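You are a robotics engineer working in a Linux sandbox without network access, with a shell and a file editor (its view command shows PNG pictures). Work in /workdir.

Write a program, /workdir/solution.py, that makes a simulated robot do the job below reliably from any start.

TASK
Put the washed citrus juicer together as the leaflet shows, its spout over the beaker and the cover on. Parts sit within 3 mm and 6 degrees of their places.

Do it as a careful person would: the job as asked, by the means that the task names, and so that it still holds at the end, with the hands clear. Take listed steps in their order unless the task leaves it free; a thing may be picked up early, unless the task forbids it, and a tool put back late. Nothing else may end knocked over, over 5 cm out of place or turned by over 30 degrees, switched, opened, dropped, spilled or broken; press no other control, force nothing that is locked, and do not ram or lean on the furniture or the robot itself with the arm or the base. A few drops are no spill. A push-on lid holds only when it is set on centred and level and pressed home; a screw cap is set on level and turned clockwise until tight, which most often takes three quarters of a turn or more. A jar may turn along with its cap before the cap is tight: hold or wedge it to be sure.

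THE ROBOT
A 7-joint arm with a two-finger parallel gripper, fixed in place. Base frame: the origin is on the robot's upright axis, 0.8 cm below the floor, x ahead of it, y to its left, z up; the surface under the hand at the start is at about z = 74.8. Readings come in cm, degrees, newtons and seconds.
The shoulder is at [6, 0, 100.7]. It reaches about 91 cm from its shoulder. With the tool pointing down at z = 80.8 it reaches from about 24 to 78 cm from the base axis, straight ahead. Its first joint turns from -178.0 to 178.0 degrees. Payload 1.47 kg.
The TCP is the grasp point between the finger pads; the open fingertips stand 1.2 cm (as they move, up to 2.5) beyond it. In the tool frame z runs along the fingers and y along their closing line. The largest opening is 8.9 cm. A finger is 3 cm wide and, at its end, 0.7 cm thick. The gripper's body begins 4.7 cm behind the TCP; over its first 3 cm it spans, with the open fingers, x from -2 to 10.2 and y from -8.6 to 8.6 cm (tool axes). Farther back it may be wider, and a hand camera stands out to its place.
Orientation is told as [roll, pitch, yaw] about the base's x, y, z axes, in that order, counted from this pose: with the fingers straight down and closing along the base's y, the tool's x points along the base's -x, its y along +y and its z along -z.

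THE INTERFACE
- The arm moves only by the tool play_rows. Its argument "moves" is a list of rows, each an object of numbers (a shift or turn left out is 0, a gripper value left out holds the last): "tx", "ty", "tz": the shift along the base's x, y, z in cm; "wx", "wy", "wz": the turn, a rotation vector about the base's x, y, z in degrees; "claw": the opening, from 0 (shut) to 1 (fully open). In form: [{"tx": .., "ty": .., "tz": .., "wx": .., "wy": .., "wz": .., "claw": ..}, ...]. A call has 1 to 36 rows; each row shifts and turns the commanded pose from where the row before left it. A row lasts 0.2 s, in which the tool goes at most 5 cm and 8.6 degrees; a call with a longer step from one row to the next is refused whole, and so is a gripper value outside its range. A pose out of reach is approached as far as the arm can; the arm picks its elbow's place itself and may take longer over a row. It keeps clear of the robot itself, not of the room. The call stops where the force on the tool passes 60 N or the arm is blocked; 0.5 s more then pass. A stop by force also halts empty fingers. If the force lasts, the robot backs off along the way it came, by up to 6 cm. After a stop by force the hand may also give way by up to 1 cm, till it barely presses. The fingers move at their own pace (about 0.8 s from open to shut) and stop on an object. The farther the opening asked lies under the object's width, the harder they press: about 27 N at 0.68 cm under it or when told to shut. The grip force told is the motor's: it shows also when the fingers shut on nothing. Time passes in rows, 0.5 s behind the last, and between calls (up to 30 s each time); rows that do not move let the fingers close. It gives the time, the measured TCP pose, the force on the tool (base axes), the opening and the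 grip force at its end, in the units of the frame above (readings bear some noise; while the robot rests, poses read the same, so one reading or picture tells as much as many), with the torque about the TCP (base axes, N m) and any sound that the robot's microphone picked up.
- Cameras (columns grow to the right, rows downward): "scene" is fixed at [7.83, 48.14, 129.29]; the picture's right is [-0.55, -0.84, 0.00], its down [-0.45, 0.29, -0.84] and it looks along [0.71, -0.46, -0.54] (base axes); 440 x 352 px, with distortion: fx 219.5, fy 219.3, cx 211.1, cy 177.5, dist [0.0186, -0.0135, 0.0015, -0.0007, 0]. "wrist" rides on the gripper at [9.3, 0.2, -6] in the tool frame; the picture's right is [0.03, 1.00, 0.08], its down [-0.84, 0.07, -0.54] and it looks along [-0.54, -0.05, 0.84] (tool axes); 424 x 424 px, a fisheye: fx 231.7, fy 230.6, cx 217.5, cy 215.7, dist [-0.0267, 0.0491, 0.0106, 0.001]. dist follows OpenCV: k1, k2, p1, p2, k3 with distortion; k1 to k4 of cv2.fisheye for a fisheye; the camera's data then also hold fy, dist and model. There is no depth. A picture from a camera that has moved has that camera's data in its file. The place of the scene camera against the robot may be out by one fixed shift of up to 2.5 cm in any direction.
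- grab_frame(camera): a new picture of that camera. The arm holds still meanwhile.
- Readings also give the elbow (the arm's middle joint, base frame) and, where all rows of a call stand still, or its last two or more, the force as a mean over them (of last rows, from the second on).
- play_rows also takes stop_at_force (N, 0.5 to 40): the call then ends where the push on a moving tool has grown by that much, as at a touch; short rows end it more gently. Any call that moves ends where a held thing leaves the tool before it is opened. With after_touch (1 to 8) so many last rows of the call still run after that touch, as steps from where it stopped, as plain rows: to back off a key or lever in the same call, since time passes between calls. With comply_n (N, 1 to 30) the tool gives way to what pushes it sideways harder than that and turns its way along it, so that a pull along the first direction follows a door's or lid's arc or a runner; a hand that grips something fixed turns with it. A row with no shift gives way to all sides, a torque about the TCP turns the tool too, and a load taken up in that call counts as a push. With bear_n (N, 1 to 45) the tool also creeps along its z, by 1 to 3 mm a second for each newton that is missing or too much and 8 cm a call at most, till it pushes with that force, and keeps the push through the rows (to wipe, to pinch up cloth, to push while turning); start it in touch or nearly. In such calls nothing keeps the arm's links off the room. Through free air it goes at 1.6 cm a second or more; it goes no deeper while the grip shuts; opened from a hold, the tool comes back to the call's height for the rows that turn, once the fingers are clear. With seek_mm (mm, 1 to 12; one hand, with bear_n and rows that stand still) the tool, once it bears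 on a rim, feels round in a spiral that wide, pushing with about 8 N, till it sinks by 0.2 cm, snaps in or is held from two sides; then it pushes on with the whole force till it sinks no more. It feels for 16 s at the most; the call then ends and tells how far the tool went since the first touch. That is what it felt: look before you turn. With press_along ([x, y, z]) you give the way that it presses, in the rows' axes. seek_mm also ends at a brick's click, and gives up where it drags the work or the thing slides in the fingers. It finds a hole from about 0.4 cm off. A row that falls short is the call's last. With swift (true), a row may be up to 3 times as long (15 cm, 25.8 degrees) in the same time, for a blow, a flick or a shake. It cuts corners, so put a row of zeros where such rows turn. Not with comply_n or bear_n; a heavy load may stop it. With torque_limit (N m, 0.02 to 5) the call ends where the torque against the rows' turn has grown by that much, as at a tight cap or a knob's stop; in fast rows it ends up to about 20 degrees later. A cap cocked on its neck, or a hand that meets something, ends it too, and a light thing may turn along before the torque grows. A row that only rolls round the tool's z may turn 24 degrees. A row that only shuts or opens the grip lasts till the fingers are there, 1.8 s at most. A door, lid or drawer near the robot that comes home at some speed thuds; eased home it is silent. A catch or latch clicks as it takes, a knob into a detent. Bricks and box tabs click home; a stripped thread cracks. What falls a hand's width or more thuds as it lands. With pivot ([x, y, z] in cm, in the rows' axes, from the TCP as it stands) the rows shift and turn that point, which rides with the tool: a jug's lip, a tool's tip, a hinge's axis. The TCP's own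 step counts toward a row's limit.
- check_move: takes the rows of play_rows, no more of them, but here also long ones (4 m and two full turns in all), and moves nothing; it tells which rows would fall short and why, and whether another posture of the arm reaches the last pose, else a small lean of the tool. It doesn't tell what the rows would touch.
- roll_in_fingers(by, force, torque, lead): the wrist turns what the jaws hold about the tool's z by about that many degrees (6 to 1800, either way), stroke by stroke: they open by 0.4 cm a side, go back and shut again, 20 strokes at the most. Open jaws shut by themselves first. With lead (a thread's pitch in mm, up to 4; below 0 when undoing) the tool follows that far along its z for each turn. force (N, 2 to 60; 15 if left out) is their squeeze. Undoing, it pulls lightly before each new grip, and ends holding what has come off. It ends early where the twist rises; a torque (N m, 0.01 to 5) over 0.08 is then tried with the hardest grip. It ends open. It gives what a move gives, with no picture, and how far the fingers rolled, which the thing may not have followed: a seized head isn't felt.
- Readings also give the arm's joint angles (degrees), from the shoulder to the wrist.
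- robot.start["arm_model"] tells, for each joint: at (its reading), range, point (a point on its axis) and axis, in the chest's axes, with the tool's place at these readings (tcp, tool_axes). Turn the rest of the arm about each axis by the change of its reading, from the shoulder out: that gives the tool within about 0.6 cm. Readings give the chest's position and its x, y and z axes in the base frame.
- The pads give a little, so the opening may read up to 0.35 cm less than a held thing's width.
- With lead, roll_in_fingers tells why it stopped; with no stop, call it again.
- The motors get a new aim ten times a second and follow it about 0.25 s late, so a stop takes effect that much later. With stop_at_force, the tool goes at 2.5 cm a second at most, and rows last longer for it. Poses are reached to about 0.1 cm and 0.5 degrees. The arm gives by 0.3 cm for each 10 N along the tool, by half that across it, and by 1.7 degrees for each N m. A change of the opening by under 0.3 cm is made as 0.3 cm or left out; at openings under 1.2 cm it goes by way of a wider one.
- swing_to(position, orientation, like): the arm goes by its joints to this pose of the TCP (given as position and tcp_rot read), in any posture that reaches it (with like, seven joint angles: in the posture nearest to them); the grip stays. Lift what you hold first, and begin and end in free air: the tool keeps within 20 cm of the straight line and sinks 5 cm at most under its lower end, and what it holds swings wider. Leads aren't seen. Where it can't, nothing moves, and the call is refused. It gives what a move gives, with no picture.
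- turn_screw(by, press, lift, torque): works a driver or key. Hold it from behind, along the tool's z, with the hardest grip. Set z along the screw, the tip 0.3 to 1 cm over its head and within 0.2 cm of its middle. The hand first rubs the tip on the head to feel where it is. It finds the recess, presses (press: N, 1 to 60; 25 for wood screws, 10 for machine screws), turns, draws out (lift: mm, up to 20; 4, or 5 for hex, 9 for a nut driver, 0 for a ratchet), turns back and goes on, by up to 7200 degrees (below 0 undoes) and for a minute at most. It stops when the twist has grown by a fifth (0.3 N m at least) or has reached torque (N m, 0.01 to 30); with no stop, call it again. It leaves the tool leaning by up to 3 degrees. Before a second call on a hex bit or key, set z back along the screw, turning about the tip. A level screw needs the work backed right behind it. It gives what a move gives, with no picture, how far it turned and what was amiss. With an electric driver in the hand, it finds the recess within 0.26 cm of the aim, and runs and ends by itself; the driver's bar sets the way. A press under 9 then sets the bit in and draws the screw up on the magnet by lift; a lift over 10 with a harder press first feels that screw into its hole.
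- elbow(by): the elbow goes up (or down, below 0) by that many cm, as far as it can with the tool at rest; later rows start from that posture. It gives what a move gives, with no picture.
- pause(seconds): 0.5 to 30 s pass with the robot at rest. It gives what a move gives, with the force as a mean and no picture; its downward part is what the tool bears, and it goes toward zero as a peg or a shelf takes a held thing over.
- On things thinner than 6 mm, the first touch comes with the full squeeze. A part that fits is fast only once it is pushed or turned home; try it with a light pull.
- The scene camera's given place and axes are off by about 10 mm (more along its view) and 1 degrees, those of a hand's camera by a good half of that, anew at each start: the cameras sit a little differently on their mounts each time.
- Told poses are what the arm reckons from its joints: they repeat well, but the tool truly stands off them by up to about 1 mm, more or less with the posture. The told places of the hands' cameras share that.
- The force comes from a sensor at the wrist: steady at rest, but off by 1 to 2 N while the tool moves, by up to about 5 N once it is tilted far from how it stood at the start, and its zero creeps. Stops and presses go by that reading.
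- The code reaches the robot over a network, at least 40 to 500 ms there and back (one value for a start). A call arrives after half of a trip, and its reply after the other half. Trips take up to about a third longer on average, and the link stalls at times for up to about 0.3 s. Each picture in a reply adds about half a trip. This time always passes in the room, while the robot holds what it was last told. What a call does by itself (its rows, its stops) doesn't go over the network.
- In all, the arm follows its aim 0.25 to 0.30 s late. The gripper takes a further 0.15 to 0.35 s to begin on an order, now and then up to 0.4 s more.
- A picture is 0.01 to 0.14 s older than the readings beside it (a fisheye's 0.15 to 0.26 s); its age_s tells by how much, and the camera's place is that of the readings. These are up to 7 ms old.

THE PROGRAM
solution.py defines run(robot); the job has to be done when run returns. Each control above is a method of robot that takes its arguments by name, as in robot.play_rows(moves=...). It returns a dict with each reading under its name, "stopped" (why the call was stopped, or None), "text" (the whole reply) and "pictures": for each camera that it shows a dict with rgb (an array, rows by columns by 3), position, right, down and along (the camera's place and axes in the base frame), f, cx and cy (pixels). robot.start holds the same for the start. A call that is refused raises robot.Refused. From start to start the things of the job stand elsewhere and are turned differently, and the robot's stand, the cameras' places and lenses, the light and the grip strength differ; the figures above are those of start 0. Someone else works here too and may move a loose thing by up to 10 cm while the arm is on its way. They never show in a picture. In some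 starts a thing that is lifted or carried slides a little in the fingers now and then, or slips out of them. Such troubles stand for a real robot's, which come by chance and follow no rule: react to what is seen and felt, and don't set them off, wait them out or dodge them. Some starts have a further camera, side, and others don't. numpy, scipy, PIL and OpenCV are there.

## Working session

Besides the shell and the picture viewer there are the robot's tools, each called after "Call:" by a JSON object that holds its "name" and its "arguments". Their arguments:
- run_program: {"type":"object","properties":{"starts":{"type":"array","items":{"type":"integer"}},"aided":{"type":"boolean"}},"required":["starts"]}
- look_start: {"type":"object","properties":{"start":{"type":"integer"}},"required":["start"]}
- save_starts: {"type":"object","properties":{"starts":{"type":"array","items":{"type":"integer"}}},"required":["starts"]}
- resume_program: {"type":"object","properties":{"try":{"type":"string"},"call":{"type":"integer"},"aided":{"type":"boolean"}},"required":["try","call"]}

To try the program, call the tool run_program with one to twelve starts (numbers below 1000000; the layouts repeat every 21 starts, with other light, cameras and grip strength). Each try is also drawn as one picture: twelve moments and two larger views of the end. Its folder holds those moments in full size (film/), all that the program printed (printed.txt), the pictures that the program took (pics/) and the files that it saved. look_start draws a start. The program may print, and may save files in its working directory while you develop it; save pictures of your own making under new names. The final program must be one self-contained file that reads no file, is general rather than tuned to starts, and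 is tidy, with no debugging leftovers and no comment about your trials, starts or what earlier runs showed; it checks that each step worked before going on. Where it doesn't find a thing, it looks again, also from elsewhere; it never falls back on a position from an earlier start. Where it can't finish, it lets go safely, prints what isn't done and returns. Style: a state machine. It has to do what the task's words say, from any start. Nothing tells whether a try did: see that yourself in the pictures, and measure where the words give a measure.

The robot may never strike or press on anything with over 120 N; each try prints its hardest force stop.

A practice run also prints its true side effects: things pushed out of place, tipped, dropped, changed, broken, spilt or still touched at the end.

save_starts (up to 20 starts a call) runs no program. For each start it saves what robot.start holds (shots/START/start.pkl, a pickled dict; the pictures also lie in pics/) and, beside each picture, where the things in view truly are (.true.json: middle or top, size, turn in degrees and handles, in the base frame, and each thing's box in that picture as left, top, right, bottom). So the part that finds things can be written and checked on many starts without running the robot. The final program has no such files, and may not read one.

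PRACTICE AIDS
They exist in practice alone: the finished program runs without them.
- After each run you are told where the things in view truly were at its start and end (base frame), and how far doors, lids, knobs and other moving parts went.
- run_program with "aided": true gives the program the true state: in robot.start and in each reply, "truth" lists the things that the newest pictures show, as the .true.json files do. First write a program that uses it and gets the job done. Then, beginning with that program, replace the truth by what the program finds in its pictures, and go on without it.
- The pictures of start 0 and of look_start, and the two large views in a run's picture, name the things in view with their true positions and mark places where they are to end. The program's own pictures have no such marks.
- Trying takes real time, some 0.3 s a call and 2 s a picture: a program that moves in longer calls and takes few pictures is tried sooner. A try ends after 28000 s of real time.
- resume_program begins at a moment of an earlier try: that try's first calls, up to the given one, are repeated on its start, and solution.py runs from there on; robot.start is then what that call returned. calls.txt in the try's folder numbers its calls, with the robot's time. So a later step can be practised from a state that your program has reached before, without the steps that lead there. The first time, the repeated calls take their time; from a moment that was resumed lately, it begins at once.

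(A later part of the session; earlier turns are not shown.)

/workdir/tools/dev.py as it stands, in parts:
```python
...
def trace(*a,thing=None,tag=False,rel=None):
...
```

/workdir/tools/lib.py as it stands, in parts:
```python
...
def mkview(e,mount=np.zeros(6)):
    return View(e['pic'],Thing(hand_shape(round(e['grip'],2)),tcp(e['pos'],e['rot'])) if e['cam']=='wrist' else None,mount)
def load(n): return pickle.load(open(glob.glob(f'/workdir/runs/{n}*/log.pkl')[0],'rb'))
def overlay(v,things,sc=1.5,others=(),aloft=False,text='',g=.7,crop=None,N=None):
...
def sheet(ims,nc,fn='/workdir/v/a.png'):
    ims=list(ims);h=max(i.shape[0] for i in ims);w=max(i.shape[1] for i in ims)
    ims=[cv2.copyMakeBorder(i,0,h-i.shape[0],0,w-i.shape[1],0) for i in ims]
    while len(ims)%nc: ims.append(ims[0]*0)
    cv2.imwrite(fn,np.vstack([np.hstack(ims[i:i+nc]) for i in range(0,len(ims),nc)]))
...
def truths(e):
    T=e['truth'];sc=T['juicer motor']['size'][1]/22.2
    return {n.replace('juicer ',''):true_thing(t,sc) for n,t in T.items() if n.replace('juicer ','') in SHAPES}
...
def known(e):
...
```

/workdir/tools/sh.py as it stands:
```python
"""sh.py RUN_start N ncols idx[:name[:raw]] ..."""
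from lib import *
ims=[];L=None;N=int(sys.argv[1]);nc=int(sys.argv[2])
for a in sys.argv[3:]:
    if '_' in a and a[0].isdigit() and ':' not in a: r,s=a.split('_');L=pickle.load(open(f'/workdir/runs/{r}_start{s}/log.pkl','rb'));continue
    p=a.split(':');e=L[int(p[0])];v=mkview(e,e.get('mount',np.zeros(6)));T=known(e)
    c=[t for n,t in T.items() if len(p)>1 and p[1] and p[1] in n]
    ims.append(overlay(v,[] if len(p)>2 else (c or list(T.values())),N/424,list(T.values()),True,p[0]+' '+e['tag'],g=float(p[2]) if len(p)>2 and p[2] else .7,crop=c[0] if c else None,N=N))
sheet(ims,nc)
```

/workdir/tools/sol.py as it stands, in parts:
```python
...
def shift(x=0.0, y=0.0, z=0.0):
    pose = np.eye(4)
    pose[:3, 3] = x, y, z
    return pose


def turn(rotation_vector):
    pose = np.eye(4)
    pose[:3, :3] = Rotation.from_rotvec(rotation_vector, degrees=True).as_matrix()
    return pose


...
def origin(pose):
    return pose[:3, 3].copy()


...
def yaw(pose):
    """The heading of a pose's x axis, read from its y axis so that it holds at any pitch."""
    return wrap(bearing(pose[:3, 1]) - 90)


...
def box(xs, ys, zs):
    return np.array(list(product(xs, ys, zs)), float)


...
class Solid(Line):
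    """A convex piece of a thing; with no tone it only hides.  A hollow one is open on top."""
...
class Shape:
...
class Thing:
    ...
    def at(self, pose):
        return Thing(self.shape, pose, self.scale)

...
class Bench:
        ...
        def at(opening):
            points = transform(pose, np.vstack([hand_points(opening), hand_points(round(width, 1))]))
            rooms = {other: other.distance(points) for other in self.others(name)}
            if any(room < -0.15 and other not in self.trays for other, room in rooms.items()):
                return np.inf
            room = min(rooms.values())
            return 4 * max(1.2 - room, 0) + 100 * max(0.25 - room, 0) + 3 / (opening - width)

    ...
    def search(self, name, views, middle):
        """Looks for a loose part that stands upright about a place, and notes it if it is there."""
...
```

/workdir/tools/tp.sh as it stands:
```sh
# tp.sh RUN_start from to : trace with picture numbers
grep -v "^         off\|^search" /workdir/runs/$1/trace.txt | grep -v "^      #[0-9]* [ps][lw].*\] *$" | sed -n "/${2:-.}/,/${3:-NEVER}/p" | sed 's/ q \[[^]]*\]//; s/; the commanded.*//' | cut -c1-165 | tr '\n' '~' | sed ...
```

```bash
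cd /workdir && export OMP_NUM_THREADS=1; cat > tools/sp.py <<'E'
"""spout crops"""
from lib import *
ims=[]
for a in sys.argv[1:]:
    if '_' in a: r,s=a.split('_');L=pickle.load(open(f'/workdir/runs/{r}_start{s}/log.pkl','rb'));continue
    e=L[int(a)];v=mkview(e,e['mount']);t=truths(e)['juice bowl'];k=known(e)['juice bowl']
    t=k.at(shift(*origin(k.pose))@turn(Z*yaw(t.pose)))
    c=Thing(Shape([Solid(box((-2,2),(-10.5,-5),(0,2)))]),t.pose,t.scale)
    ims.append(overlay(v,[],crop=c,N=300,g=1,text=a));ims.append(overlay(v,[t],aloft=True,crop=c,N=300,g=1))
sheet(ims,4)
E
python tools/sp.py 028_6 44 53 54 028_12 54 63 64
```

```text
(no output)
```

View /workdir/v/a.png

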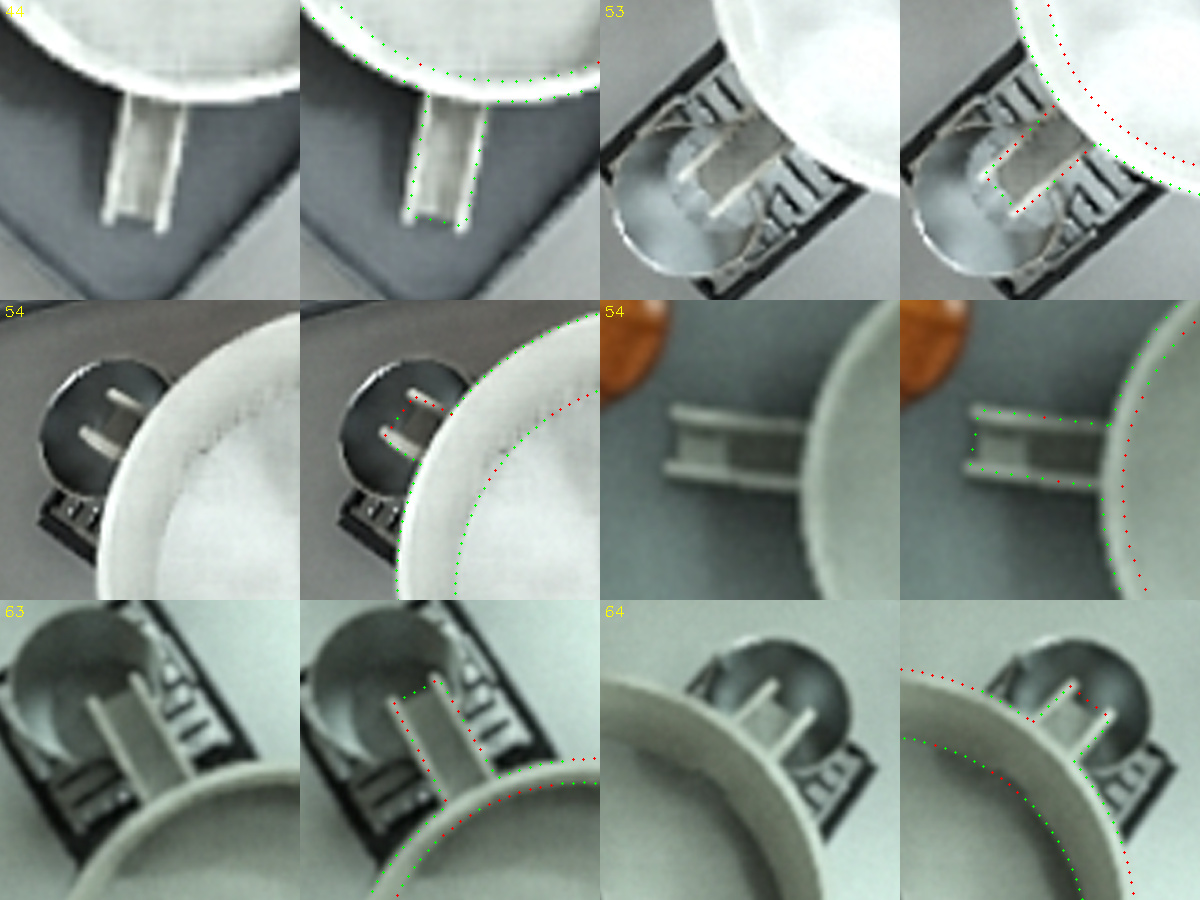

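```bash
cd /workdir && export OMP_NUM_THREADS=1; python tools/sh.py 400 3 028_13 88::1 88 89 89::1 86:cover:1 92:cover
```

```text
(no output)
```

View /workdir/v/a.png

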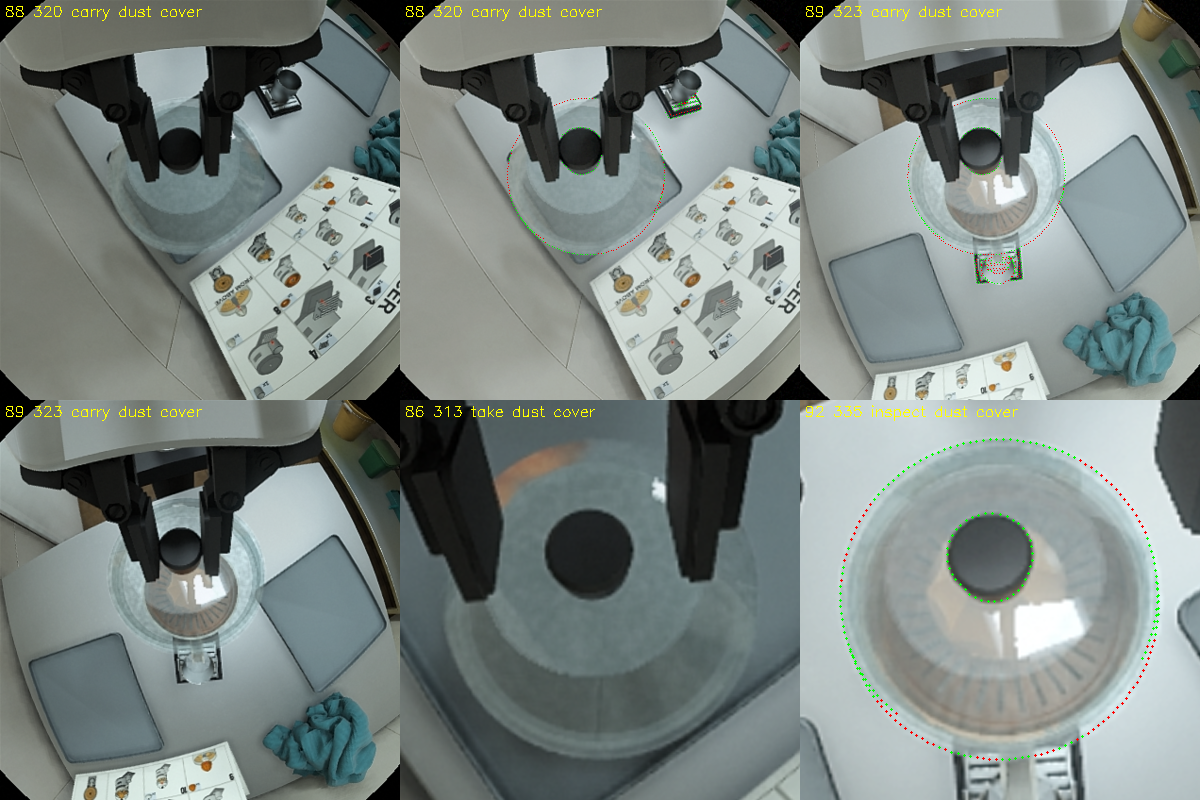

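```bash
cd /workdir && export OMP_NUM_THREADS=1; cat tools/slips.py; python tools/slips.py 021 023 024 028
```

```text
from lib import *
for r in sys.argv[1:]:
  for f in sorted(glob.glob(f'/workdir/runs/{r}*/log.pkl')):
    L=pickle.load(open(f,'rb'));last=None
    for i,e in enumerate(L):
        if e.get('load') is None:last=None;continue
        n=e['tag'].split(' ',2)[2];t=e['truth'][n];c=transform(inv(tcp(e['pos'],e['rot'])),t['centre'])
        if last is not None and (norm(c-last[0])>.3 or abs(t['tilt']-last[1])>2):print(f.split('/')[3],i,e['tag'],c-last[0],'tilt',t['tilt'],'w',last[2],e['grip'])
        last=c,t['tilt'],e['grip']
021_start1 28 87 carry drip grid [ 0.01 -0.05  0.66] tilt 0 w 6.94 6.94
021_start7 18 53 fit_in drip pan [-0.1   0.08  0.53] tilt 4 w 7.63 7.63
021_start9 88 299 carry small reamer [ 0.06 -0.48  0.67] tilt 16 w 4.12 3.64
023_start0 17 51 fit_in drip pan [ 0.02 -0.05 -0.27] tilt 4 w 0.27 0.32
023_start0 18 55 fit_in drip pan [-0.12 -0.01  0.19] tilt 0 w 0.32 0.27
024_start1 30 97 fit_in drip grid [-0.01 -0.    0.67] tilt 0 w 6.94 6.94
024_start2 26 85 find_juicer drip pan [0.06 0.11 0.03] tilt 10 w 8.09 8.09
024_start2 27 88 find_juicer drip pan [-0.02 -0.15  0.03] tilt 0 w 8.09 8.09
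024_start2 28 91 find_juicer drip pan [-0.1   0.15 -0.05] tilt 10 w 8.09 8.09
024_start2 30 96 carry drip pan [ 0.02 -0.06  0.07] tilt 0 w 8.09 8.09
024_start2 41 137 find_juicer drip pan [0.05 0.03 0.02] tilt 10 w 8.09 8.09
024_start2 42 140 find_juicer drip pan [-0.04 -0.05 -0.01] tilt 0 w 8.09 8.09
024_start2 43 143 find_juicer drip pan [-0.04  0.06  0.02] tilt 10 w 8.09 8.09
024_start2 45 148 carry drip pan [ 0.06 -0.05  0.03] tilt 0 w 8.09 8.09
028_start12 16 47 fit_in drip pan [ 0.01 -0.01  0.42] tilt 2 w 7.85 7.85
028_start14 24 77 carry drip grid [-0.02 -0.13  0.54] tilt 0 w 7.33 7.33
028_start14 58 209 carry pulp strainer [-0.06  0.01  0.66] tilt 1 w 0.47 0.44
028_start15 23 73 carry drip grid [-0.04 -0.15  0.34] tilt 0 w 6.97 6.97
028_start15 82 296 carry dust cover [ 0.2  -0.02 -0.1 ] tilt 3 w 2.39 2.36
```

```bash
cd /workdir && export OMP_NUM_THREADS=1; cat > tools/st.py <<'E'
"""error statistics from traces"""
import sys,re,glob,numpy as np
np.set_printoptions(suppress=True,precision=2,linewidth=200)
R={}
for r in sys.argv[1:]:
  for d in sorted(glob.glob(f'/workdir/runs/{r}_*')):
    for l in open(d+'/trace.txt'):
        if l.startswith('STATE'):st=l.split()[1];n=' '.join(l.split()[2:])
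        m=re.search(r'pic (\d+)',l)
        if m:pic=m[1]
        m=re.search(r'err \[(.*?)\] tool \[(.*?)\] yaw (\S+) tilt (\d+)/(\d+)',l)
        k=l.split()[0]
        if m and k in('load','track','placed','juicer') and st not in('recover',):
            e=np.array(m[1].split(),float);t=np.array(m[2].split(),float)
            row=[*t,e[2],float(m[3]),int(m[4])-int(m[5])]
            if norm_:=np.linalg.norm(e)>.33 or abs(row[3])>3.5 or abs(row[4])>2:
                if not(k=='track' and np.linalg.norm(e)>1.5):print(d[14:],pic,st,n,l.strip()[:130])
            else:R.setdefault((k,n),[]).append(row)
for k,a in sorted(R.items()):
    a=np.array(a);print('%-7s%-14s%3d'%(*k,len(a)),a.mean(0)[:4],a.std(0)[:4])
E
python tools/st.py 024 028 | sed 's/ tool \[[^]]*\]//'; sh tools/tp.sh 028_start12 "STATE fit_in drip pan" "STATE approach juice be" | grep -v "^STATE"| cut -c1-150; sh tools/tp.sh 028_start9 "STATE approach small" "STATE carry" | grep -v STATE| cut -c1-130;  sh tools/tp.sh 028_start14 "STATE approach large" "TROUBLE" | grep -v STATE| cut -c1-130; grep ^plan runs/028_start1[45]/trace.txt | grep -E "grid|strain|cover"
```

```text
024_start0 42 approach drive shaft track drive shaft 0.77 [ 0.02 -0.01  0.  ] | err [0.07 0.03 0.07] yaw 14.0 tilt 0/0
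024_start0 43 take drive shaft track drive shaft 0.76 [ 0.   -0.01  0.  ] | err [0.07 0.02 0.07] yaw 14.0 tilt 0/0
024_start0 44 take drive shaft track drive shaft 0.84 [ 0.01 -0.02  0.  ] | err [0.08 0.   0.07] yaw 14.0 tilt 0/0
024_start0 66 approach small reamer track small reamer 0.69 [-0.15  0.05  0.  ] | err [-0.14  0.    0.07] yaw 26.0 tilt 0/0
024_start1 42 approach drive shaft track drive shaft 0.63 [ 0.01 -0.05  0.  ] | err [0.07 0.01 0.11] yaw -13.0 tilt 0/0
024_start1 43 take drive shaft track drive shaft 0.76 [ 0.07 -0.05  0.  ] | err [ 0.13 -0.04  0.11] yaw -13.0 tilt 0/0
024_start1 44 take drive shaft track drive shaft 0.82 [-0.01 -0.01  0.  ] | err [ 0.12 -0.05  0.11] yaw -13.0 tilt 0/0
024_start1 66 approach small reamer track small reamer 0.72 [0.07 0.11 0.  ] | err [0.06 0.14 0.11] yaw 7.0 tilt 0/0
024_start2 29 carry drip pan load [0.64 0.66 0.73] [0.06 0.06 0.  ] | err [0.12 0.08 0.66] yaw -0.1 tilt 10/10
024_start2 44 carry drip pan load [0.69 0.67 0.72] [0.03 0.01 0.  ] | err [0.11 0.08 0.69] yaw -0.1 tilt 10/10
024_start2 113 approach small reamer track small reamer 0.69 [-0.1   0.18  0.  ] | err [-0.21  0.2   0.04] yaw -19.0 tilt 0/0
024_start4 37 approach drive shaft track drive shaft 0.55 [-0.07  0.03  0.  ] | err [-0.03  0.02 -0.04] yaw 16.0 tilt 0/0
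024_start4 38 take drive shaft track drive shaft 0.72 [ 0.02 -0.03  0.  ] | err [-0.01 -0.01 -0.04] yaw 16.0 tilt 0/0
024_start4 39 take drive shaft track drive shaft 0.81 [0.   0.01 0.  ] | err [-0.01  0.   -0.04] yaw 16.0 tilt 0/0
024_start4 61 approach small reamer track small reamer 0.7 [0.03 0.18 0.  ] | err [ 0.12  0.19 -0.04] yaw -24.0 tilt 0/0
024_start4 69 approach large reamer track large reamer 0.78 [-0.03  0.01  0.  ] | err [ 0.12 -0.01 -0.04] yaw 20.8 tilt 0/0
024_start5 35 approach drive shaft track drive shaft 0.73 [0.02 0.   0.  ] | err [ 0.03 -0.02  0.08] yaw 25.0 tilt 0/0
024_start5 36 take drive shaft track drive shaft 0.8 [-0.03 -0.03  0.  ] | err [ 0.   -0.05  0.08] yaw 25.0 tilt 0/0
024_start5 37 take drive shaft track drive shaft 0.85 [0.04 0.01 0.  ] | err [ 0.04 -0.05  0.08] yaw 25.0 tilt 0/0
024_start5 59 approach small reamer track small reamer 0.66 [-0.13  0.02  0.  ] | err [-0.15  0.09  0.08] yaw -27.0 tilt 0/0
024_start6 23 carry drip grid load [0.78 0.83 0.84] [-0.22  0.   -0.12] | err [-0.37  0.17 -0.12] yaw -0.1 tilt 0/0
024_start6 26 fit_in drip grid load [0.92 0.93 0.92] [0.01 0.07 0.  ] | err [-0.17  0.25 -0.17] yaw -0.1 tilt 0/0
024_start6 37 approach drive shaft track drive shaft 0.73 [-0.08 -0.05  0.  ] | err [-0.02  0.03  0.  ] yaw -27.0 tilt 0/0
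024_start6 38 take drive shaft track drive shaft 0.81 [-0.03 -0.04  0.  ] | err [-0.05 -0.01  0.  ] yaw -27.0 tilt 0/0
024_start6 39 take drive shaft track drive shaft 0.87 [-0.03  0.    0.  ] | err [-0.08 -0.01  0.  ] yaw -27.0 tilt 0/0
024_start6 46 take juice bowl track juice bowl 0.75 [ 0.12 -0.03  0.  ] | err [0.1  0.08 0.  ] yaw 139.3 tilt 0/0
024_start6 51 take juice bowl track juice bowl 0.78 [ 0.11 -0.02  0.  ] | err [0.1  0.11 0.  ] yaw 111.9 tilt 0/0
024_start6 69 fit_in pulp strainer load [0.46 0.7  0.78] [-0.03 -0.03  0.23] | err [-0.05 -0.12  0.08] yaw 0.0 tilt 3/0
024_start6 70 fit_in pulp strainer load [0.78 0.79 0.78] [0.07 0.15 0.  ] | err [-0.1   0.01  0.06] yaw 0.0 tilt 3/0
024_start6 72 approach small reamer track small reamer 0.71 [0.09 0.01 0.  ] | err [0.13 0.06 0.  ] yaw 28.0 tilt 0/0
028_start10 37 approach drive shaft track drive shaft 0.71 [0.03 0.02 0.  ] | err [ 0.05 -0.02  0.02] yaw -6.0 tilt 0/0
028_start10 38 take drive shaft track drive shaft 0.83 [-0.04  0.01  0.  ] | err [ 0.02 -0.01  0.02] yaw -6.0 tilt 0/0
028_start10 39 take drive shaft track drive shaft 0.84 [ 0.02 -0.02  0.  ] | err [ 0.04 -0.03  0.02] yaw -6.0 tilt 0/0
028_start10 63 approach small reamer track small reamer 0.66 [-0.16  0.08  0.  ] | err [-0.14  0.07  0.02] yaw -22.0 tilt 0/0
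028_start11 36 approach drive shaft track drive shaft 0.76 [ 0.05 -0.01  0.  ] | err [ 0.06 -0.08  0.04] yaw -22.0 tilt 0/0
028_start11 37 take drive shaft track drive shaft 0.8 [-0.01 -0.02  0.  ] | err [ 0.04 -0.1   0.04] yaw -22.0 tilt 0/0
028_start11 38 take drive shaft track drive shaft 0.83 [-0.01  0.03  0.  ] | err [ 0.04 -0.07  0.04] yaw -22.0 tilt 0/0
028_start11 60 fit_in pulp strainer load [0.58 0.66 0.75] [-0.02 -0.    0.15] | err [ 0.04 -0.06  0.2 ] yaw 0.0 tilt 3/0
028_start11 62 approach small reamer track small reamer 0.7 [0.01 0.14 0.  ] | err [-0.03  0.01  0.04] yaw 29.0 tilt 0/0
028_start11 70 approach large reamer track large reamer 0.75 [-0.    0.01  0.  ] | err [ 0.07 -0.07  0.04] yaw 7.4 tilt 0/0
028_start12 46 approach drive shaft track drive shaft 0.78 [0.03 0.01 0.  ] | err [0.01 0.03 0.03] yaw 21.0 tilt 0/0
028_start12 47 take drive shaft track drive shaft 0.73 [ 0.01 -0.03  0.  ] | err [0.02 0.01 0.03] yaw 21.0 tilt 0/0
028_start12 48 take drive shaft track drive shaft 0.78 [-0.01 -0.    0.  ] | err [0.01 0.   0.03] yaw 21.0 tilt 0/0
028_start12 63 inspect juice bowl placed juice bowl 2 0.71 [0.01 0.04] -14.7 21 | err [-0.02  0.04 -0.06] yaw -11.3 tilt 0/0 | TRUE rel [ 0.05 -0
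028_start12 73 approach small reamer track small reamer 0.67 [-0.14  0.14  0.  ] | err [-0.22  0.14  0.03] yaw -8.0 tilt 0/0
028_start13 13 take drip pan track drip pan 0.62 [ 0.09 -0.    0.  ] | err [ 0.32 -0.12 -0.02] yaw -0.0 tilt 0/0
028_start13 43 approach drive shaft track drive shaft 0.75 [ 0.05 -0.03  0.  ] | err [-0.06 -0.07 -0.02] yaw 16.0 tilt 0/0
028_start13 44 take drive shaft track drive shaft 0.82 [-0.   -0.01  0.  ] | err [-0.07 -0.08 -0.02] yaw 16.0 tilt 0/0
028_start13 45 take drive shaft track drive shaft 0.83 [ 0.02 -0.01  0.  ] | err [-0.04 -0.09 -0.02] yaw 16.0 tilt 0/0
028_start13 46 carry drive shaft load [0.73 0.74 0.74] [-0.02 -0.07  0.  ] | err [-0.02 -0.15  0.03] yaw -5.8 tilt 0/1
028_start13 47 carry drive shaft load [0.76 0.73 0.73] [-0.02  0.03  0.  ] | err [ 0.03 -0.08 -0.03] yaw -5.7 tilt 0/0
028_start13 48 fit_in drive shaft load [0.76 0.75 0.76] [0.01 0.01 0.  ] | err [ 0.05 -0.08  0.03] yaw -5.7 tilt 0/0
028_start13 49 fit_in drive shaft load [0.8  0.8  0.75] [0.03 0.03 0.  ] | err [ 0.01 -0.06 -0.03] yaw -4.7 tilt 0/0
028_start13 50 inspect drive shaft placed drive shaft 1 0.73 [0.   0.02] 0.0 0 | err [ 0.04 -0.08 -0.08] yaw -4.5 tilt 0/0 | TRUE rel [0.02 0.02 9.9
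028_start13 67 fit_in pulp strainer load [0.53 0.53 0.65] [-0.06  0.02  0.14] | err [-0.09  0.    0.25] yaw 0.0 tilt 3/0
028_start13 69 approach small reamer track small reamer 0.69 [0.04 0.04 0.  ] | err [-0.07 -0.03 -0.02] yaw -18.0 tilt 0/0
028_start13 77 approach large reamer track large reamer 0.77 [0.03 0.   0.  ] | err [-0.02 -0.07 -0.02] yaw -6.1 tilt 0/0
028_start13 89 carry dust cover load [0.57 0.64 0.51] [-0.25  0.02 -0.98] | err [-0.27 -0.07 -0.94] yaw 0.0 tilt 0/0
028_start13 90 fit_in dust cover load [0.67 0.67 0.46] [0.03 0.01 0.  ] | err [-0.29 -0.09 -0.97] yaw 0.0 tilt 0/0
028_start13 91 fit_in dust cover load [0.68 0.69 0.55] [-0.02 -0.01  0.  ] | err [-0.19 -0.07 -0.93] yaw 0.0 tilt 0/0
028_start14 36 approach drive shaft track drive shaft 0.75 [ 0.08 -0.02  0.  ] | err [-0.09 -0.06  0.02] yaw -26.0 tilt 0/0
028_start14 37 take drive shaft track drive shaft 0.8 [ 0.02 -0.03  0.  ] | err [-0.06 -0.09  0.02] yaw -26.0 tilt 0/0
028_start14 38 take drive shaft track drive shaft 0.86 [0.03 0.01 0.  ] | err [-0.04 -0.08  0.02] yaw -26.0 tilt 0/0
028_start14 62 approach small reamer track small reamer 0.7 [-0.08  0.06  0.  ] | err [-0.22 -0.05  0.02] yaw -20.0 tilt 0/0
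028_start14 70 approach large reamer track large reamer 0.79 [-0.01 -0.02  0.  ] | err [-0.15 -0.11  0.02] yaw -4.3 tilt 0/0
028_start14 74 carry large reamer load [0.49 0.51 0.41] [0.03 0.04 0.  ] | err [ 0.05 -0.01  0.02] yaw -6.3 tilt 0/0
028_start14 75 fit_in large reamer load [0.5  0.49 0.39] [-0.03  0.02  0.  ] | err [ 0.01 -0.04  0.06] yaw -6.3 tilt 0/0
028_start15 23 carry drip grid load [0.38 0.8  0.85] [ 0.49  0.17 -0.75] | err [ 0.55  0.23 -0.49] yaw 0.5 tilt 2/0
028_start15 36 approach drive shaft track drive shaft 0.72 [0.06 0.   0.  ] | err [0.03 0.03 0.03] yaw 8.0 tilt 0/0
028_start15 37 take drive shaft track drive shaft 0.79 [-0.04 -0.03  0.  ] | err [-0.01 -0.    0.03] yaw 8.0 tilt 0/0
028_start15 38 take drive shaft track drive shaft 0.83 [0.03 0.   0.  ] | err [0.02 0.   0.03] yaw 8.0 tilt 0/0
028_start15 62 approach small reamer track small reamer 0.64 [-0.09 -0.07  0.  ] | err [-0.22 -0.02  0.03] yaw -22.0 tilt 0/0
028_start15 82 carry dust cover load [0.41 0.53 0.46] [-0.41 -0.22 -0.49] | err [-0.6  -0.26 -0.21] yaw 0.0 tilt 0/3
028_start15 83 fit_in dust cover load [0.53 0.55 0.5 ] [-0.   -0.02  0.  ] | err [-0.63 -0.34 -0.24] yaw 0.0 tilt 0/3
028_start15 84 fit_in dust cover load [0.57 0.56 0.55] [-0.06 -0.03  0.  ] | err [-0.63 -0.32 -0.35] yaw 0.0 tilt 0/2
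028_start15 85 fit_in dust cover load [0.56 0.64 0.66] [-0.43 -0.32 -1.68] | err [-1.05 -0.58 -2.38] yaw 0.0 tilt 1/0
028_start2 67 approach small reamer track small reamer 0.68 [-0.13  0.14  0.  ] | err [-0.23  0.17  0.03] yaw 11.0 tilt 0/0
028_start2 75 approach large reamer track large reamer 0.71 [-0.   -0.03  0.  ] | err [-0.01 -0.05  0.03] yaw 11.4 tilt 0/0
028_start6 36 approach drive shaft track drive shaft 0.72 [ 0.06 -0.05  0.  ] | err [0.08 0.03 0.06] yaw -27.0 tilt 0/0
028_start6 37 take drive shaft track drive shaft 0.8 [0.   0.01 0.  ] | err [0.09 0.05 0.06] yaw -27.0 tilt 0/0
028_start6 38 take drive shaft track drive shaft 0.88 [-0.02 -0.01  0.  ] | err [0.07 0.04 0.06] yaw -27.0 tilt 0/0
028_start6 53 inspect juice bowl placed juice bowl 2 0.7 [ 0.1  -0.03] 11.7 7 | err [0.02 0.19 0.11] yaw 10.5 tilt 0/0 | TRUE rel [0.04 0.03 9.8
028_start6 54 inspect juice bowl placed juice bowl 3 0.74 [ 0.09 -0.03] 11.6 14 | err [0.02 0.18 0.11] yaw 10.4 tilt 0/0 | TRUE rel [0.04 0.03 9
028_start6 55 inspect juice bowl placed juice bowl 4 0.71 [ 0.09 -0.05] 11.6 25 | err [0.03 0.17 0.11] yaw 10.5 tilt 0/0 | TRUE rel [0.04 0.03 9
028_start6 57 approach juice bowl track juice bowl 0.74 [ 0.04 -0.    0.  ] | err [0.07 0.17 0.11] yaw -10.4 tilt 0/0
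028_start6 76 fit_in pulp strainer load [0.44 0.74 0.79] [-0.37 -0.44 -0.24] | err [-0.34 -0.33 -0.13] yaw 0.0 tilt 0/0
028_start9 36 approach drive shaft track drive shaft 0.79 [-0.01  0.01  0.  ] | err [0.03 0.06 0.1 ] yaw -11.0 tilt 0/0
028_start9 37 take drive shaft track drive shaft 0.85 [ 0.05 -0.02  0.  ] | err [0.08 0.05 0.1 ] yaw -11.0 tilt 0/0
028_start9 38 take drive shaft track drive shaft 0.85 [-0.02 -0.    0.  ] | err [0.06 0.04 0.1 ] yaw -11.0 tilt 0/0
028_start9 62 approach small reamer track small reamer 0.67 [ 0.07 -0.04  0.  ] | err [0.04 0.05 0.1 ] yaw 23.0 tilt 0/0
028_start9 71 approach small reamer track small reamer 0.64 [-0.09  0.04  0.  ] | err [-0.06  0.06  0.1 ] yaw 3.6 tilt 0/0
juicer drip grid      41 [-0.04 -0.01  0.06 -0.21] [0.08 0.06 0.04 0.33]
juicer drip pan       27 [-0.02  0.01  0.06 -0.2 ] [0.06 0.06 0.03 0.27]
juicer drive shaft    45 [ 0.   -0.    0.05 -0.18] [0.05 0.09 0.04 0.28]
juicer dust cover     29 [-0.01 -0.02  0.05 -0.21] [0.05 0.11 0.02 0.35]
juicer juice beaker   45 [-0.   -0.02  0.05 -0.2 ] [0.06 0.07 0.04 0.28]
juicer juice bowl     39 [ 0.01 -0.02  0.06 -0.23] [0.06 0.09 0.04 0.31]
juicer large reamer   48 [ 0.01 -0.04  0.05 -0.17] [0.06 0.09 0.04 0.5 ]
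juicer pulp strainer  45 [ 0.02 -0.03  0.05 -0.04] [0.07 0.08 0.04 0.6 ]
juicer small reamer   45 [ 0.01 -0.04  0.05  0.07] [0.07 0.08 0.04 0.95]
load   drip grid      68 [ 0.01  0.    0.02 -0.16] [0.11 0.05 0.07 0.32]
load   drip pan       99 [0.02 0.02 0.   0.  ] [0.06 0.06 0.06 0.44]
load   drive shaft    56 [ 0.03 -0.01  0.03 -0.16] [0.06 0.06 0.06 0.82]
load   dust cover     54 [0.02 0.01 0.04 0.  ] [0.05 0.06 0.06 0.  ]
load   juice beaker   60 [-0.03 -0.01  0.02  0.  ] [0.05 0.06 0.05 0.  ]
load   juice bowl     64 [ 0.02  0.02  0.06 -0.33] [0.06 0.08 0.08 1.36]
load   large reamer   62 [ 0.01  0.02  0.01 -0.  ] [0.06 0.06 0.05 0.72]
load   pulp strainer  56 [-0.01 -0.02  0.03  0.  ] [0.07 0.07 0.08 0.  ]
load   small reamer   60 [0.01 0.01 0.   0.19] [0.06 0.07 0.05 0.88]
placed drip grid      15 [ 0.01  0.01 -0.02 -0.09] [0.04 0.05 0.04 0.39]
placed drip pan       16 [ 0.01  0.01 -0.04 -0.23] [0.1  0.08 0.02 0.29]
placed drive shaft    14 [ 0.01 -0.01  0.   -0.01] [0.04 0.06 0.04 0.6 ]
placed dust cover     15 [-0.02  0.   -0.05  0.  ] [0.06 0.07 0.04 0.  ]
placed juice beaker   15 [-0.04 -0.04 -0.04  0.  ] [0.05 0.06 0.03 0.  ]
placed juice bowl     15 [0.03 0.01 0.02 0.21] [0.04 0.07 0.05 0.94]
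placed large reamer   18 [-0.01  0.   -0.02 -0.38] [0.04 0.06 0.05 0.44]
placed pulp strainer  15 [ 0.03 -0.01 -0.01  0.  ] [0.05 0.08 0.05 0.  ]
placed small reamer   15 [-0.01 -0.01 -0.   -0.18] [0.03 0.06 0.05 0.59]
track  drip grid      51 [ 0.02 -0.01  0.04 -0.09] [0.07 0.05 0.04 0.22]
track  drip pan       48 [0.05 0.   0.04 0.  ] [0.1  0.06 0.04 0.34]
track  drive shaft     6 [0.05 0.04 0.03 1.  ] [0.03 0.01 0.01 0.  ]
track  dust cover     45 [0.04 0.02 0.03 0.  ] [0.05 0.07 0.05 0.  ]
track  juice beaker   46 [-0.   -0.02  0.04  0.  ] [0.07 0.07 0.04 0.  ]
track  juice bowl     63 [ 0.02  0.    0.04 -0.07] [0.07 0.09 0.04 0.8 ]
track  large reamer   43 [0.06 0.03 0.03 0.13] [0.07 0.07 0.05 1.21]
track  pulp strainer  45 [ 0.01 -0.01  0.04  0.  ] [0.06 0.07 0.04 0.  ]
track  small reamer   36 [0.02 0.02 0.05 0.03] [0.07 0.08 0.04 0.68]
[16] load [0.44 0.71 0.75] [-0.   -0.02 -0.43] | err [0.02 0.07 0.1 ] tool [-0.07  0.  ] yaw 0.3 tilt 0/2
      #49 play_ t93 [49.46, 37.77, 77.75] [-0.3, 1.2, 70.4] F [-0.3, -0.2, 0.6] T [0.03, -0.01, 0.02] w 7.85 21.8 stopped in row 9: TOUCH
[17] load [0.57 0.69 0.71] [-0.04 -0.16  0.15] | err [-0.   -0.11  0.16] tool [ 0.11 -0.03] yaw 0.4 tilt 0/2
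gap drip pan 0.22 [0. 0. 0.] False | err [-0.   -0.11  0.16] tool [ 0.11 -0.03] yaw 0.4 tilt 0/2 | TRUE rel [ -0.06 -11.07   0.79] yaw -1.0
[18] juicer 0.91 [ 0.02 -0.01  0.  ] | err [0.03 0.   0.06] tool [-0.01 -0.03] yaw -0.5 tilt 0/0
placed drip pan 1 0.58 [-0.02  0.13] -1.3 49 | err [ 0.12 -0.01 -0.06] tool [-0.03 -0.11] yaw -0.8 tilt 0/0 | TRUE rel [ -0.06 -11.07   0.79] yaw -1.0
plan drip grid 9.6 tilt 10 width 7.1 8.9
[19] track drip grid 0.95 [-0.05 -0.    0.  ] | err [-0.07  0.03  0.03] tool [ 0.05 -0.07] yaw 0.3 tilt 0/0
[20] track drip grid 0.96 [ 0.04 -0.02  0.  ] | err [-0.03  0.01  0.03] tool [ 0.02 -0.03] yaw 0.2 tilt 0/0
[21] track drip grid 0.96 [-0.03  0.02  0.  ] | err [-0.06  0.04  0.03] tool [ 0.05 -0.05] yaw 0.3 tilt 0/0
width drip grid 0.0
[22] load [0.64 0.67 0.68] [ 0.02 -0.07  0.  ] | err [-0.01 -0.01 -0.  ] tool [-0.01 -0.01] yaw 0.2 tilt 0/0
[23] load [0.67 0.68 0.7 ] [-0.    0.01  0.  ] | err [ 0.01 -0.03 -0.01] tool [-0.02  0.02] yaw -0.4 tilt 0/0
juicer 0.88 [-0.   -0.04  0.  ] | err [ 0.02 -0.03  0.06] tool [-0.01  0.03] yaw -0.5 tilt 0/0
[24] load [0.86 0.86 0.87] [0.04 0.06 0.  ] | err [ 0.06 -0.01  0.05] tool [0.02 0.06] yaw -0.4 tilt 0/0
juicer 0.9 [ 0.02 -0.08  0.  ] | err [ 0.04 -0.09  0.06] tool [-0.06  0.07] yaw -0.5 tilt 0/0
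      #78 play_ t145 [49.49, 37.82, 78.79] [-0.1, 10.0, -109.3] F [-0.1, -0.2, 0.2] T [0.01, 0.01, 0.01] w 7.08 22.4 stopped in row 15: TOUCH
[25] load [0. 0. 0.] [0. 0. 0.] | err [-0.01  0.03 -0.  ] tool [ 0.02 -0.02] yaw -0.4 tilt 0/0
TROUBLE fit_in the drip grid has slipped
[26] load [0. 0. 0.] [0. 0. 0.] | err [-0.01  0.03 -0.  ] tool [ 0.02 -0.02] yaw -0.4 tilt 0/0
      #86 play_ t164 [22.6, 57.85, 78.07] [0.0, 9.9, -81.8] F [-0.1, 0.0, 0.5] T [0.0, 0.01, 0.01] w 7.08 21.7 stopped in row 11: TOUCH
[27] [28] [29] STATE approach drip grid
plan drip grid 14.1 tilt 10 width 0.3 2.3
[30] track drip grid 0.95 [-0.01  0.02  0.  ] | err [-0.05  0.1   0.03] tool [ 0.11 -0.04] yaw 0.1 tilt 0/0
[31] track drip grid 0.96 [ 0.03 -0.03  0.  ] | err [-0.02  0.07  0.03] tool [ 0.08 -0.01] yaw 0.1 tilt 0/0
[32] track drip grid 0.95 [ 0.   -0.01  0.  ] | err [-0.02  0.06  0.03] tool [ 0.07 -0.01] yaw 0.0 tilt 0/0
width drip grid 0.02
[33] load [0.64 0.55 0.57] [ 0.04 -0.02  0.  ] | err [0.04 0.01 0.01] tool [0.01 0.04] yaw 0.1 tilt 0/0
[34] load [0.6  0.63 0.65] [-0.01 -0.02  0.  ] | err [-0.01  0.    0.03] tool [ 0.   -0.01] yaw -0.4 tilt 0/0
juicer 0.8 [-0.    0.03  0.  ] | err [ 0.03 -0.02  0.06] tool [0.   0.03] yaw -0.7 tilt 0/0
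[35] load [0.93 0.93 0.92] [0.02 0.04 0.  ] | err [0.02 0.01 0.04] tool [0.03 0.02] yaw -0.4 tilt 0/1
juicer 0.91 [ 0.02 -0.05  0.  ] | err [ 0.04 -0.09  0.06] tool [-0.06  0.07] yaw -0.6 tilt 0/0
      #120 play_ t225 [52.56, 36.43, 79.46] [0.3, 10.0, -109.4] F [-0.2, 0.0, 0.5] T [0.01, -0.03, 0.01] w 0.29 24.6 stopped in row 15: TOUCH
[36] load [0.91 0.91 0.91] [-0.08  0.01  0.  ] | err [ 0.02  0.04 -0.03] tool [0.04 0.01] yaw -0.4 tilt 0/0
gap drip grid 0.04 [0. 0. 0.] False | err [ 0.02  0.04 -0.03] tool [0.04 0.01] yaw -0.4 tilt 0/0 | TRUE rel [ -0.12 -11.2    1.18] yaw 0.0
[37] juicer 0.8 [-0.    0.04  0.  ] | err [ 0.03 -0.02  0.06] tool [-0.    0.04] yaw -0.6 tilt 0/0
placed drip grid 1 0.95 [-0.05 -0.05] 0.3 176 | err [ 0.01  0.05 -0.07] tool [ 0.03 -0.01] yaw -0.4 tilt 0/0 | TRUE rel [ -0.12 -11.2    1.18] yaw 0.0
plan small reamer 12.0 tilt 20 width 3.8 5.2
[62] track small reamer 0.67 [ 0.07 -0.04  0.  ] | err [0.04 0.05 0.1 ] tool [-0.01 -0.03] yaw 23.0 tilt 0/0
[63] track small reamer 0.73 [-0.04  0.    0.  ] | err [0.   0.05 0.1 ] tool [-0.01  0.  ] yaw 0.2 tilt 0/0
      #229 play_ t462 [58.47, -14.81, 80.73] [-0.2, 19.7, 86.9] F [0.0, -0.9, 0.9] T [0.18, 0.0, 0.01] w 5.2 0.1 stopped in row 5:
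TROUBLE take the hand met something at the small reamer
plan small reamer 26.0 tilt 20 width 3.8 5.8
[65] track small reamer 0.7 [ 0.03 -0.03  0.  ] | err [0.03 0.01 0.1 ] tool [ 0.02 -0.03] yaw -1.0 tilt 0/0
[66] track small reamer 0.66 [-0.01  0.01  0.  ] | err [0.02 0.02 0.1 ] tool [ 0.02 -0.02] yaw -0.3 tilt 0/0
      #242 play_ t488 [58.44, -14.89, 80.59] [-0.1, 19.6, 85.1] F [-0.3, -1.4, -0.3] T [0.12, -0.04, 0.04] w 5.8 0.0 stopped in ro
TROUBLE take the hand met something at the small reamer
plan small reamer 40.9 tilt 20 width 3.8 5.8
[68] track small reamer 0.69 [0.04 0.01 0.  ] | err [0.06 0.03 0.1 ] tool [ 0.   -0.06] yaw -1.2 tilt 0/0
[69] track small reamer 0.72 [-0.03 -0.    0.  ] | err [0.03 0.03 0.1 ] tool [ 0.01 -0.03] yaw -0.4 tilt 0/0
      #255 play_ t515 [58.49, -14.83, 80.77] [-0.1, 19.7, 84.7] F [-0.5, -1.3, 0.1] T [0.14, -0.07, 0.05] w 5.8 0.0 stopped in row
TROUBLE take the hand met something at the small reamer
plan small reamer 45.9 tilt 20 width 3.8 5.8
[71] track small reamer 0.64 [-0.09  0.04  0.  ] | err [-0.06  0.06  0.1 ] tool [ 0.05 -0.09] yaw 3.6 tilt 0/0
[72] track small reamer 0.67 [0.06 0.   0.  ] | err [-0.    0.06  0.1 ] tool [ 0.08 -0.04] yaw 0.9 tilt 0/0
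[73] track small reamer 0.65 [0.02 0.04 0.  ] | err [0.02 0.1  0.1 ] tool [ 0.12 -0.05] yaw 0.2 tilt 0/0
width small reamer 0.01
plan large reamer 6.9 tilt 10 width 5.7 7.7
[70] track large reamer 0.79 [-0.01 -0.02  0.  ] | err [-0.15 -0.11  0.02] tool [0.05 0.17] yaw -4.3 tilt 0/0
[71] track large reamer 0.73 [ 0.07 -0.03  0.  ] | err [-0.08 -0.14  0.02] tool [0.1  0.12] yaw -0.4 tilt 0/0
[72] track large reamer 0.89 [ 0.03 -0.01  0.  ] | err [-0.04 -0.15  0.02] tool [0.12 0.09] yaw -0.3 tilt 0/0
width large reamer 0.06
[73] load [0.8  0.82 0.83] [ 0.02 -0.01  0.  ] | err [ 0.03 -0.14  0.06] tool [0.14 0.03] yaw -0.4 tilt 0/0
[74] load [0.49 0.51 0.41] [0.03 0.04 0.  ] | err [ 0.05 -0.01  0.02] tool [ 0.05 -0.02] yaw -6.3 tilt 0/0
juicer 0.72 [-0.01  0.03  0.  ] | err [-0.07 -0.04  0.05] tool [-0.03  0.07] yaw -0.5 tilt 0/0
[75] load [0.5  0.49 0.39] [-0.03  0.02  0.  ] | err [ 0.01 -0.04  0.06] tool [0.04 0.03] yaw -6.3 tilt 0/0
juicer 0.7 [ 0.   -0.02  0.  ] | err [-0.06 -0.08  0.05] tool [-0.02  0.1 ] yaw -0.4 tilt 0/0
      #272 play_ t484 [60.25, -2.29, 92.27] [0.2, 9.9, 156.2] F [0.4, -0.1, 1.0] T [0.03, 0.06, -0.01] w 5.72 20.8 stopped in row 
[76] load [0.5  0.49 0.79] [-0.04 -0.07 -0.05] | err [ 0.02 -0.1   0.02] tool [0.07 0.08] yaw -1.0 tilt 1/0
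gap large reamer 0.01 [0. 0. 0.] False | err [ 0.02 -0.1   0.02] tool [0.07 0.08] yaw -1.0 tilt 1/0 | TRUE rel [-0.01  0.1  14.71]
[77] juicer 0.61 [-0.    0.03  0.  ] | err [-0.07 -0.04  0.05] tool [-0.03  0.07] yaw -0.5 tilt 0/0
placed large reamer 1 0.71 [-0.01  0.05] 5.3 30 | err [-0.01 -0.06 -0.07] tool [0.   0.05] yaw -1.1 tilt 0/0 | TRUE rel [-0.01  0.
[78] placed large reamer 2 0.69 [0.01 0.05] 5.3 53 | err [-0.02 -0.04 -0.07] tool [-0.06 -0.  ] yaw -1.1 tilt 0/0 | TRUE rel [-0.0
[79] placed large reamer 3 0.68 [0.   0.06] 5.5 71 | err [-0.03 -0.05 -0.07] tool [0.02 0.04] yaw -1.0 tilt 0/0 | TRUE rel [-0.01 
TROUBLE inspect the large reamer does not sit in its place
plan large reamer 16.0 tilt 0 width 5.7 7.7
[81] track large reamer 0.77 [ 0.03 -0.02  0.  ] | err [ 0.   -0.07 -0.07] tool [0.   0.07] yaw -0.7 tilt 0/0
[82] track large reamer 0.8 [-0.02  0.    0.  ] | err [-0.02 -0.07 -0.07] tool [-0.02  0.07] yaw -0.6 tilt 0/0
[83] track large reamer 0.81 [ 0.03 -0.01  0.  ] | err [ 0.02 -0.07 -0.07] tool [0.02 0.07] yaw -0.5 tilt 0/0
width large reamer -0.15
[84] load [0.78 0.78 0.79] [-0.05 -0.01  0.  ] | err [-0.04 -0.1  -0.01] tool [-0.03  0.1 ] yaw -0.5 tilt 0/0
[85] load [0.8  0.85 0.85] [ 0.01 -0.04  0.  ] | err [-0.1  -0.1  -0.03] tool [-0.08  0.12] yaw -0.2 tilt 0/0
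juicer 0.69 [ 0.01 -0.04  0.  ] | err [-0.05 -0.09  0.05] tool [-0.04  0.1 ] yaw -0.3 tilt 0/0
[86] load [0.75 0.81 0.8 ] [0.08 0.01 0.08] | err [ 0.03 -0.1   0.11] tool [0.05 0.09] yaw -0.2 tilt 0/0
juicer 0.7 [ 0.01 -0.02  0.  ] | err [-0.05 -0.09  0.05] tool [-0.03  0.1 ] yaw -0.2 tilt 0/0
      #311 play_ t543 [60.26, -2.22, 92.09] [0.0, 0.1, 171.3] F [0.0, -0.4, 0.5] T [0.07, 0.01, -0.01] w 5.56 17.0 stopped in row 
[87] load [0.75 0.77 0.78] [0.06 0.01 0.  ] | err [ 0.04 -0.04  0.12] tool [0.05 0.04] yaw -0.2 tilt 0/0
gap large reamer 0.09 [0. 0. 0.] False | err [ 0.04 -0.04  0.12] tool [0.05 0.04] yaw -0.2 tilt 0/0 | TRUE rel [-0.07  0.03 14.71]
[88] juicer 0.61 [0.   0.02 0.  ] | err [-0.05 -0.06  0.05] tool [-0.04  0.07] yaw -0.4 tilt 0/0
placed large reamer 1 0.76 [-0.01 -0.02] -0.0 29 | err [-0.04 -0.03 -0.07] tool [-0.04  0.04] yaw -0.4 tilt 0/0 | TRUE rel [-0.07 
plan dust cover 5.6 tilt 30 width 2.4 4.4
[89] track dust cover 0.6 [ 0.04 -0.08  0.  ] | err [-0.14 -0.13  0.02] tool [-0.04  0.19] yaw 0.0 tilt 0/0
[90] track dust cover 0.63 [0.05 0.03 0.  ] | err [-0.09 -0.11  0.02] tool [-0.01  0.14] yaw 0.0 tilt 0/0
[91] track dust cover 0.63 [-0.01  0.04  0.  ] | err [-0.1  -0.07  0.02] tool [-0.04  0.11] yaw 0.0 tilt 0/0
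width dust cover 0.15
[92] load [0.66 0.65 0.65] [-0.07  0.01  0.  ] | err [-0.09 -0.06  0.07] tool [-0.01  0.1 ] yaw 0.0 tilt 0/0
[93] load [0.7  0.71 0.71] [0.01 0.02 0.  ] | err [ 0.02 -0.14  0.08] tool [0.04 0.14] yaw 0.0 tilt 0/0
juicer 0.62 [ 0.05 -0.01  0.  ] | err [-0.   -0.08  0.05] tool [0.01 0.08] yaw -0.3 tilt 0/0
[94] load [0.63 0.69 0.62] [-0.08 -0.03  0.13] | err [-0.01 -0.12  0.23] tool [0.09 0.12] yaw 0.0 tilt 0/1
juicer 0.57 [-0.02  0.06  0.  ] | err [-0.05 -0.02  0.05] tool [-0.02  0.01] yaw -0.7 tilt 0/0
      #340 play_ t590 [59.83, -2.2, 98.74] [0.1, 29.9, -173.5] F [1.4, 0.1, 0.6] T [0.04, 0.19, -0.02] w 2.52 26.7 stopped in row 
[95] load [0.67 0.68 0.6 ] [-0.05 -0.01  0.  ] | err [ 0.05 -0.12  0.11] tool [0.09 0.12] yaw 0.0 tilt 0/0
gap dust cover 0.19 [0. 0. 0.] False | err [ 0.05 -0.12  0.11] tool [0.09 0.12] yaw 0.0 tilt 0/0 | TRUE rel [ 0.07  0.04 14.04] ya
[96] juicer 0.63 [-0.02  0.06  0.  ] | err [-0.06  0.02  0.05] tool [-0.03 -0.02] yaw -0.6 tilt 0/0
placed dust cover 1 0.7 [-0.06  0.02] 0.0 0 | err [ 0.   -0.08 -0.07] tool [-0.04  0.08] yaw 0.0 tilt 0/0 | TRUE rel [ 0.07  0.04 
calls 348 pics 97 cpu 68.324201159
runs/028_start14/trace.txt:plan drip grid 11.4 tilt 10 width 7.4 8.9
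runs/028_start14/trace.txt:plan pulp strainer 6.2 tilt 0 width 0.3 2.3
runs/028_start14/trace.txt:plan dust cover 5.6 tilt 30 width 2.4 4.4
runs/028_start15/trace.txt:plan drip grid 8.8 tilt 0 width 7.0 8.9
runs/028_start15/trace.txt:plan pulp strainer 6.2 tilt 0 width 0.3 2.3
runs/028_start15/trace.txt:plan dust cover 5.4 tilt 20 width 2.3 4.3
```

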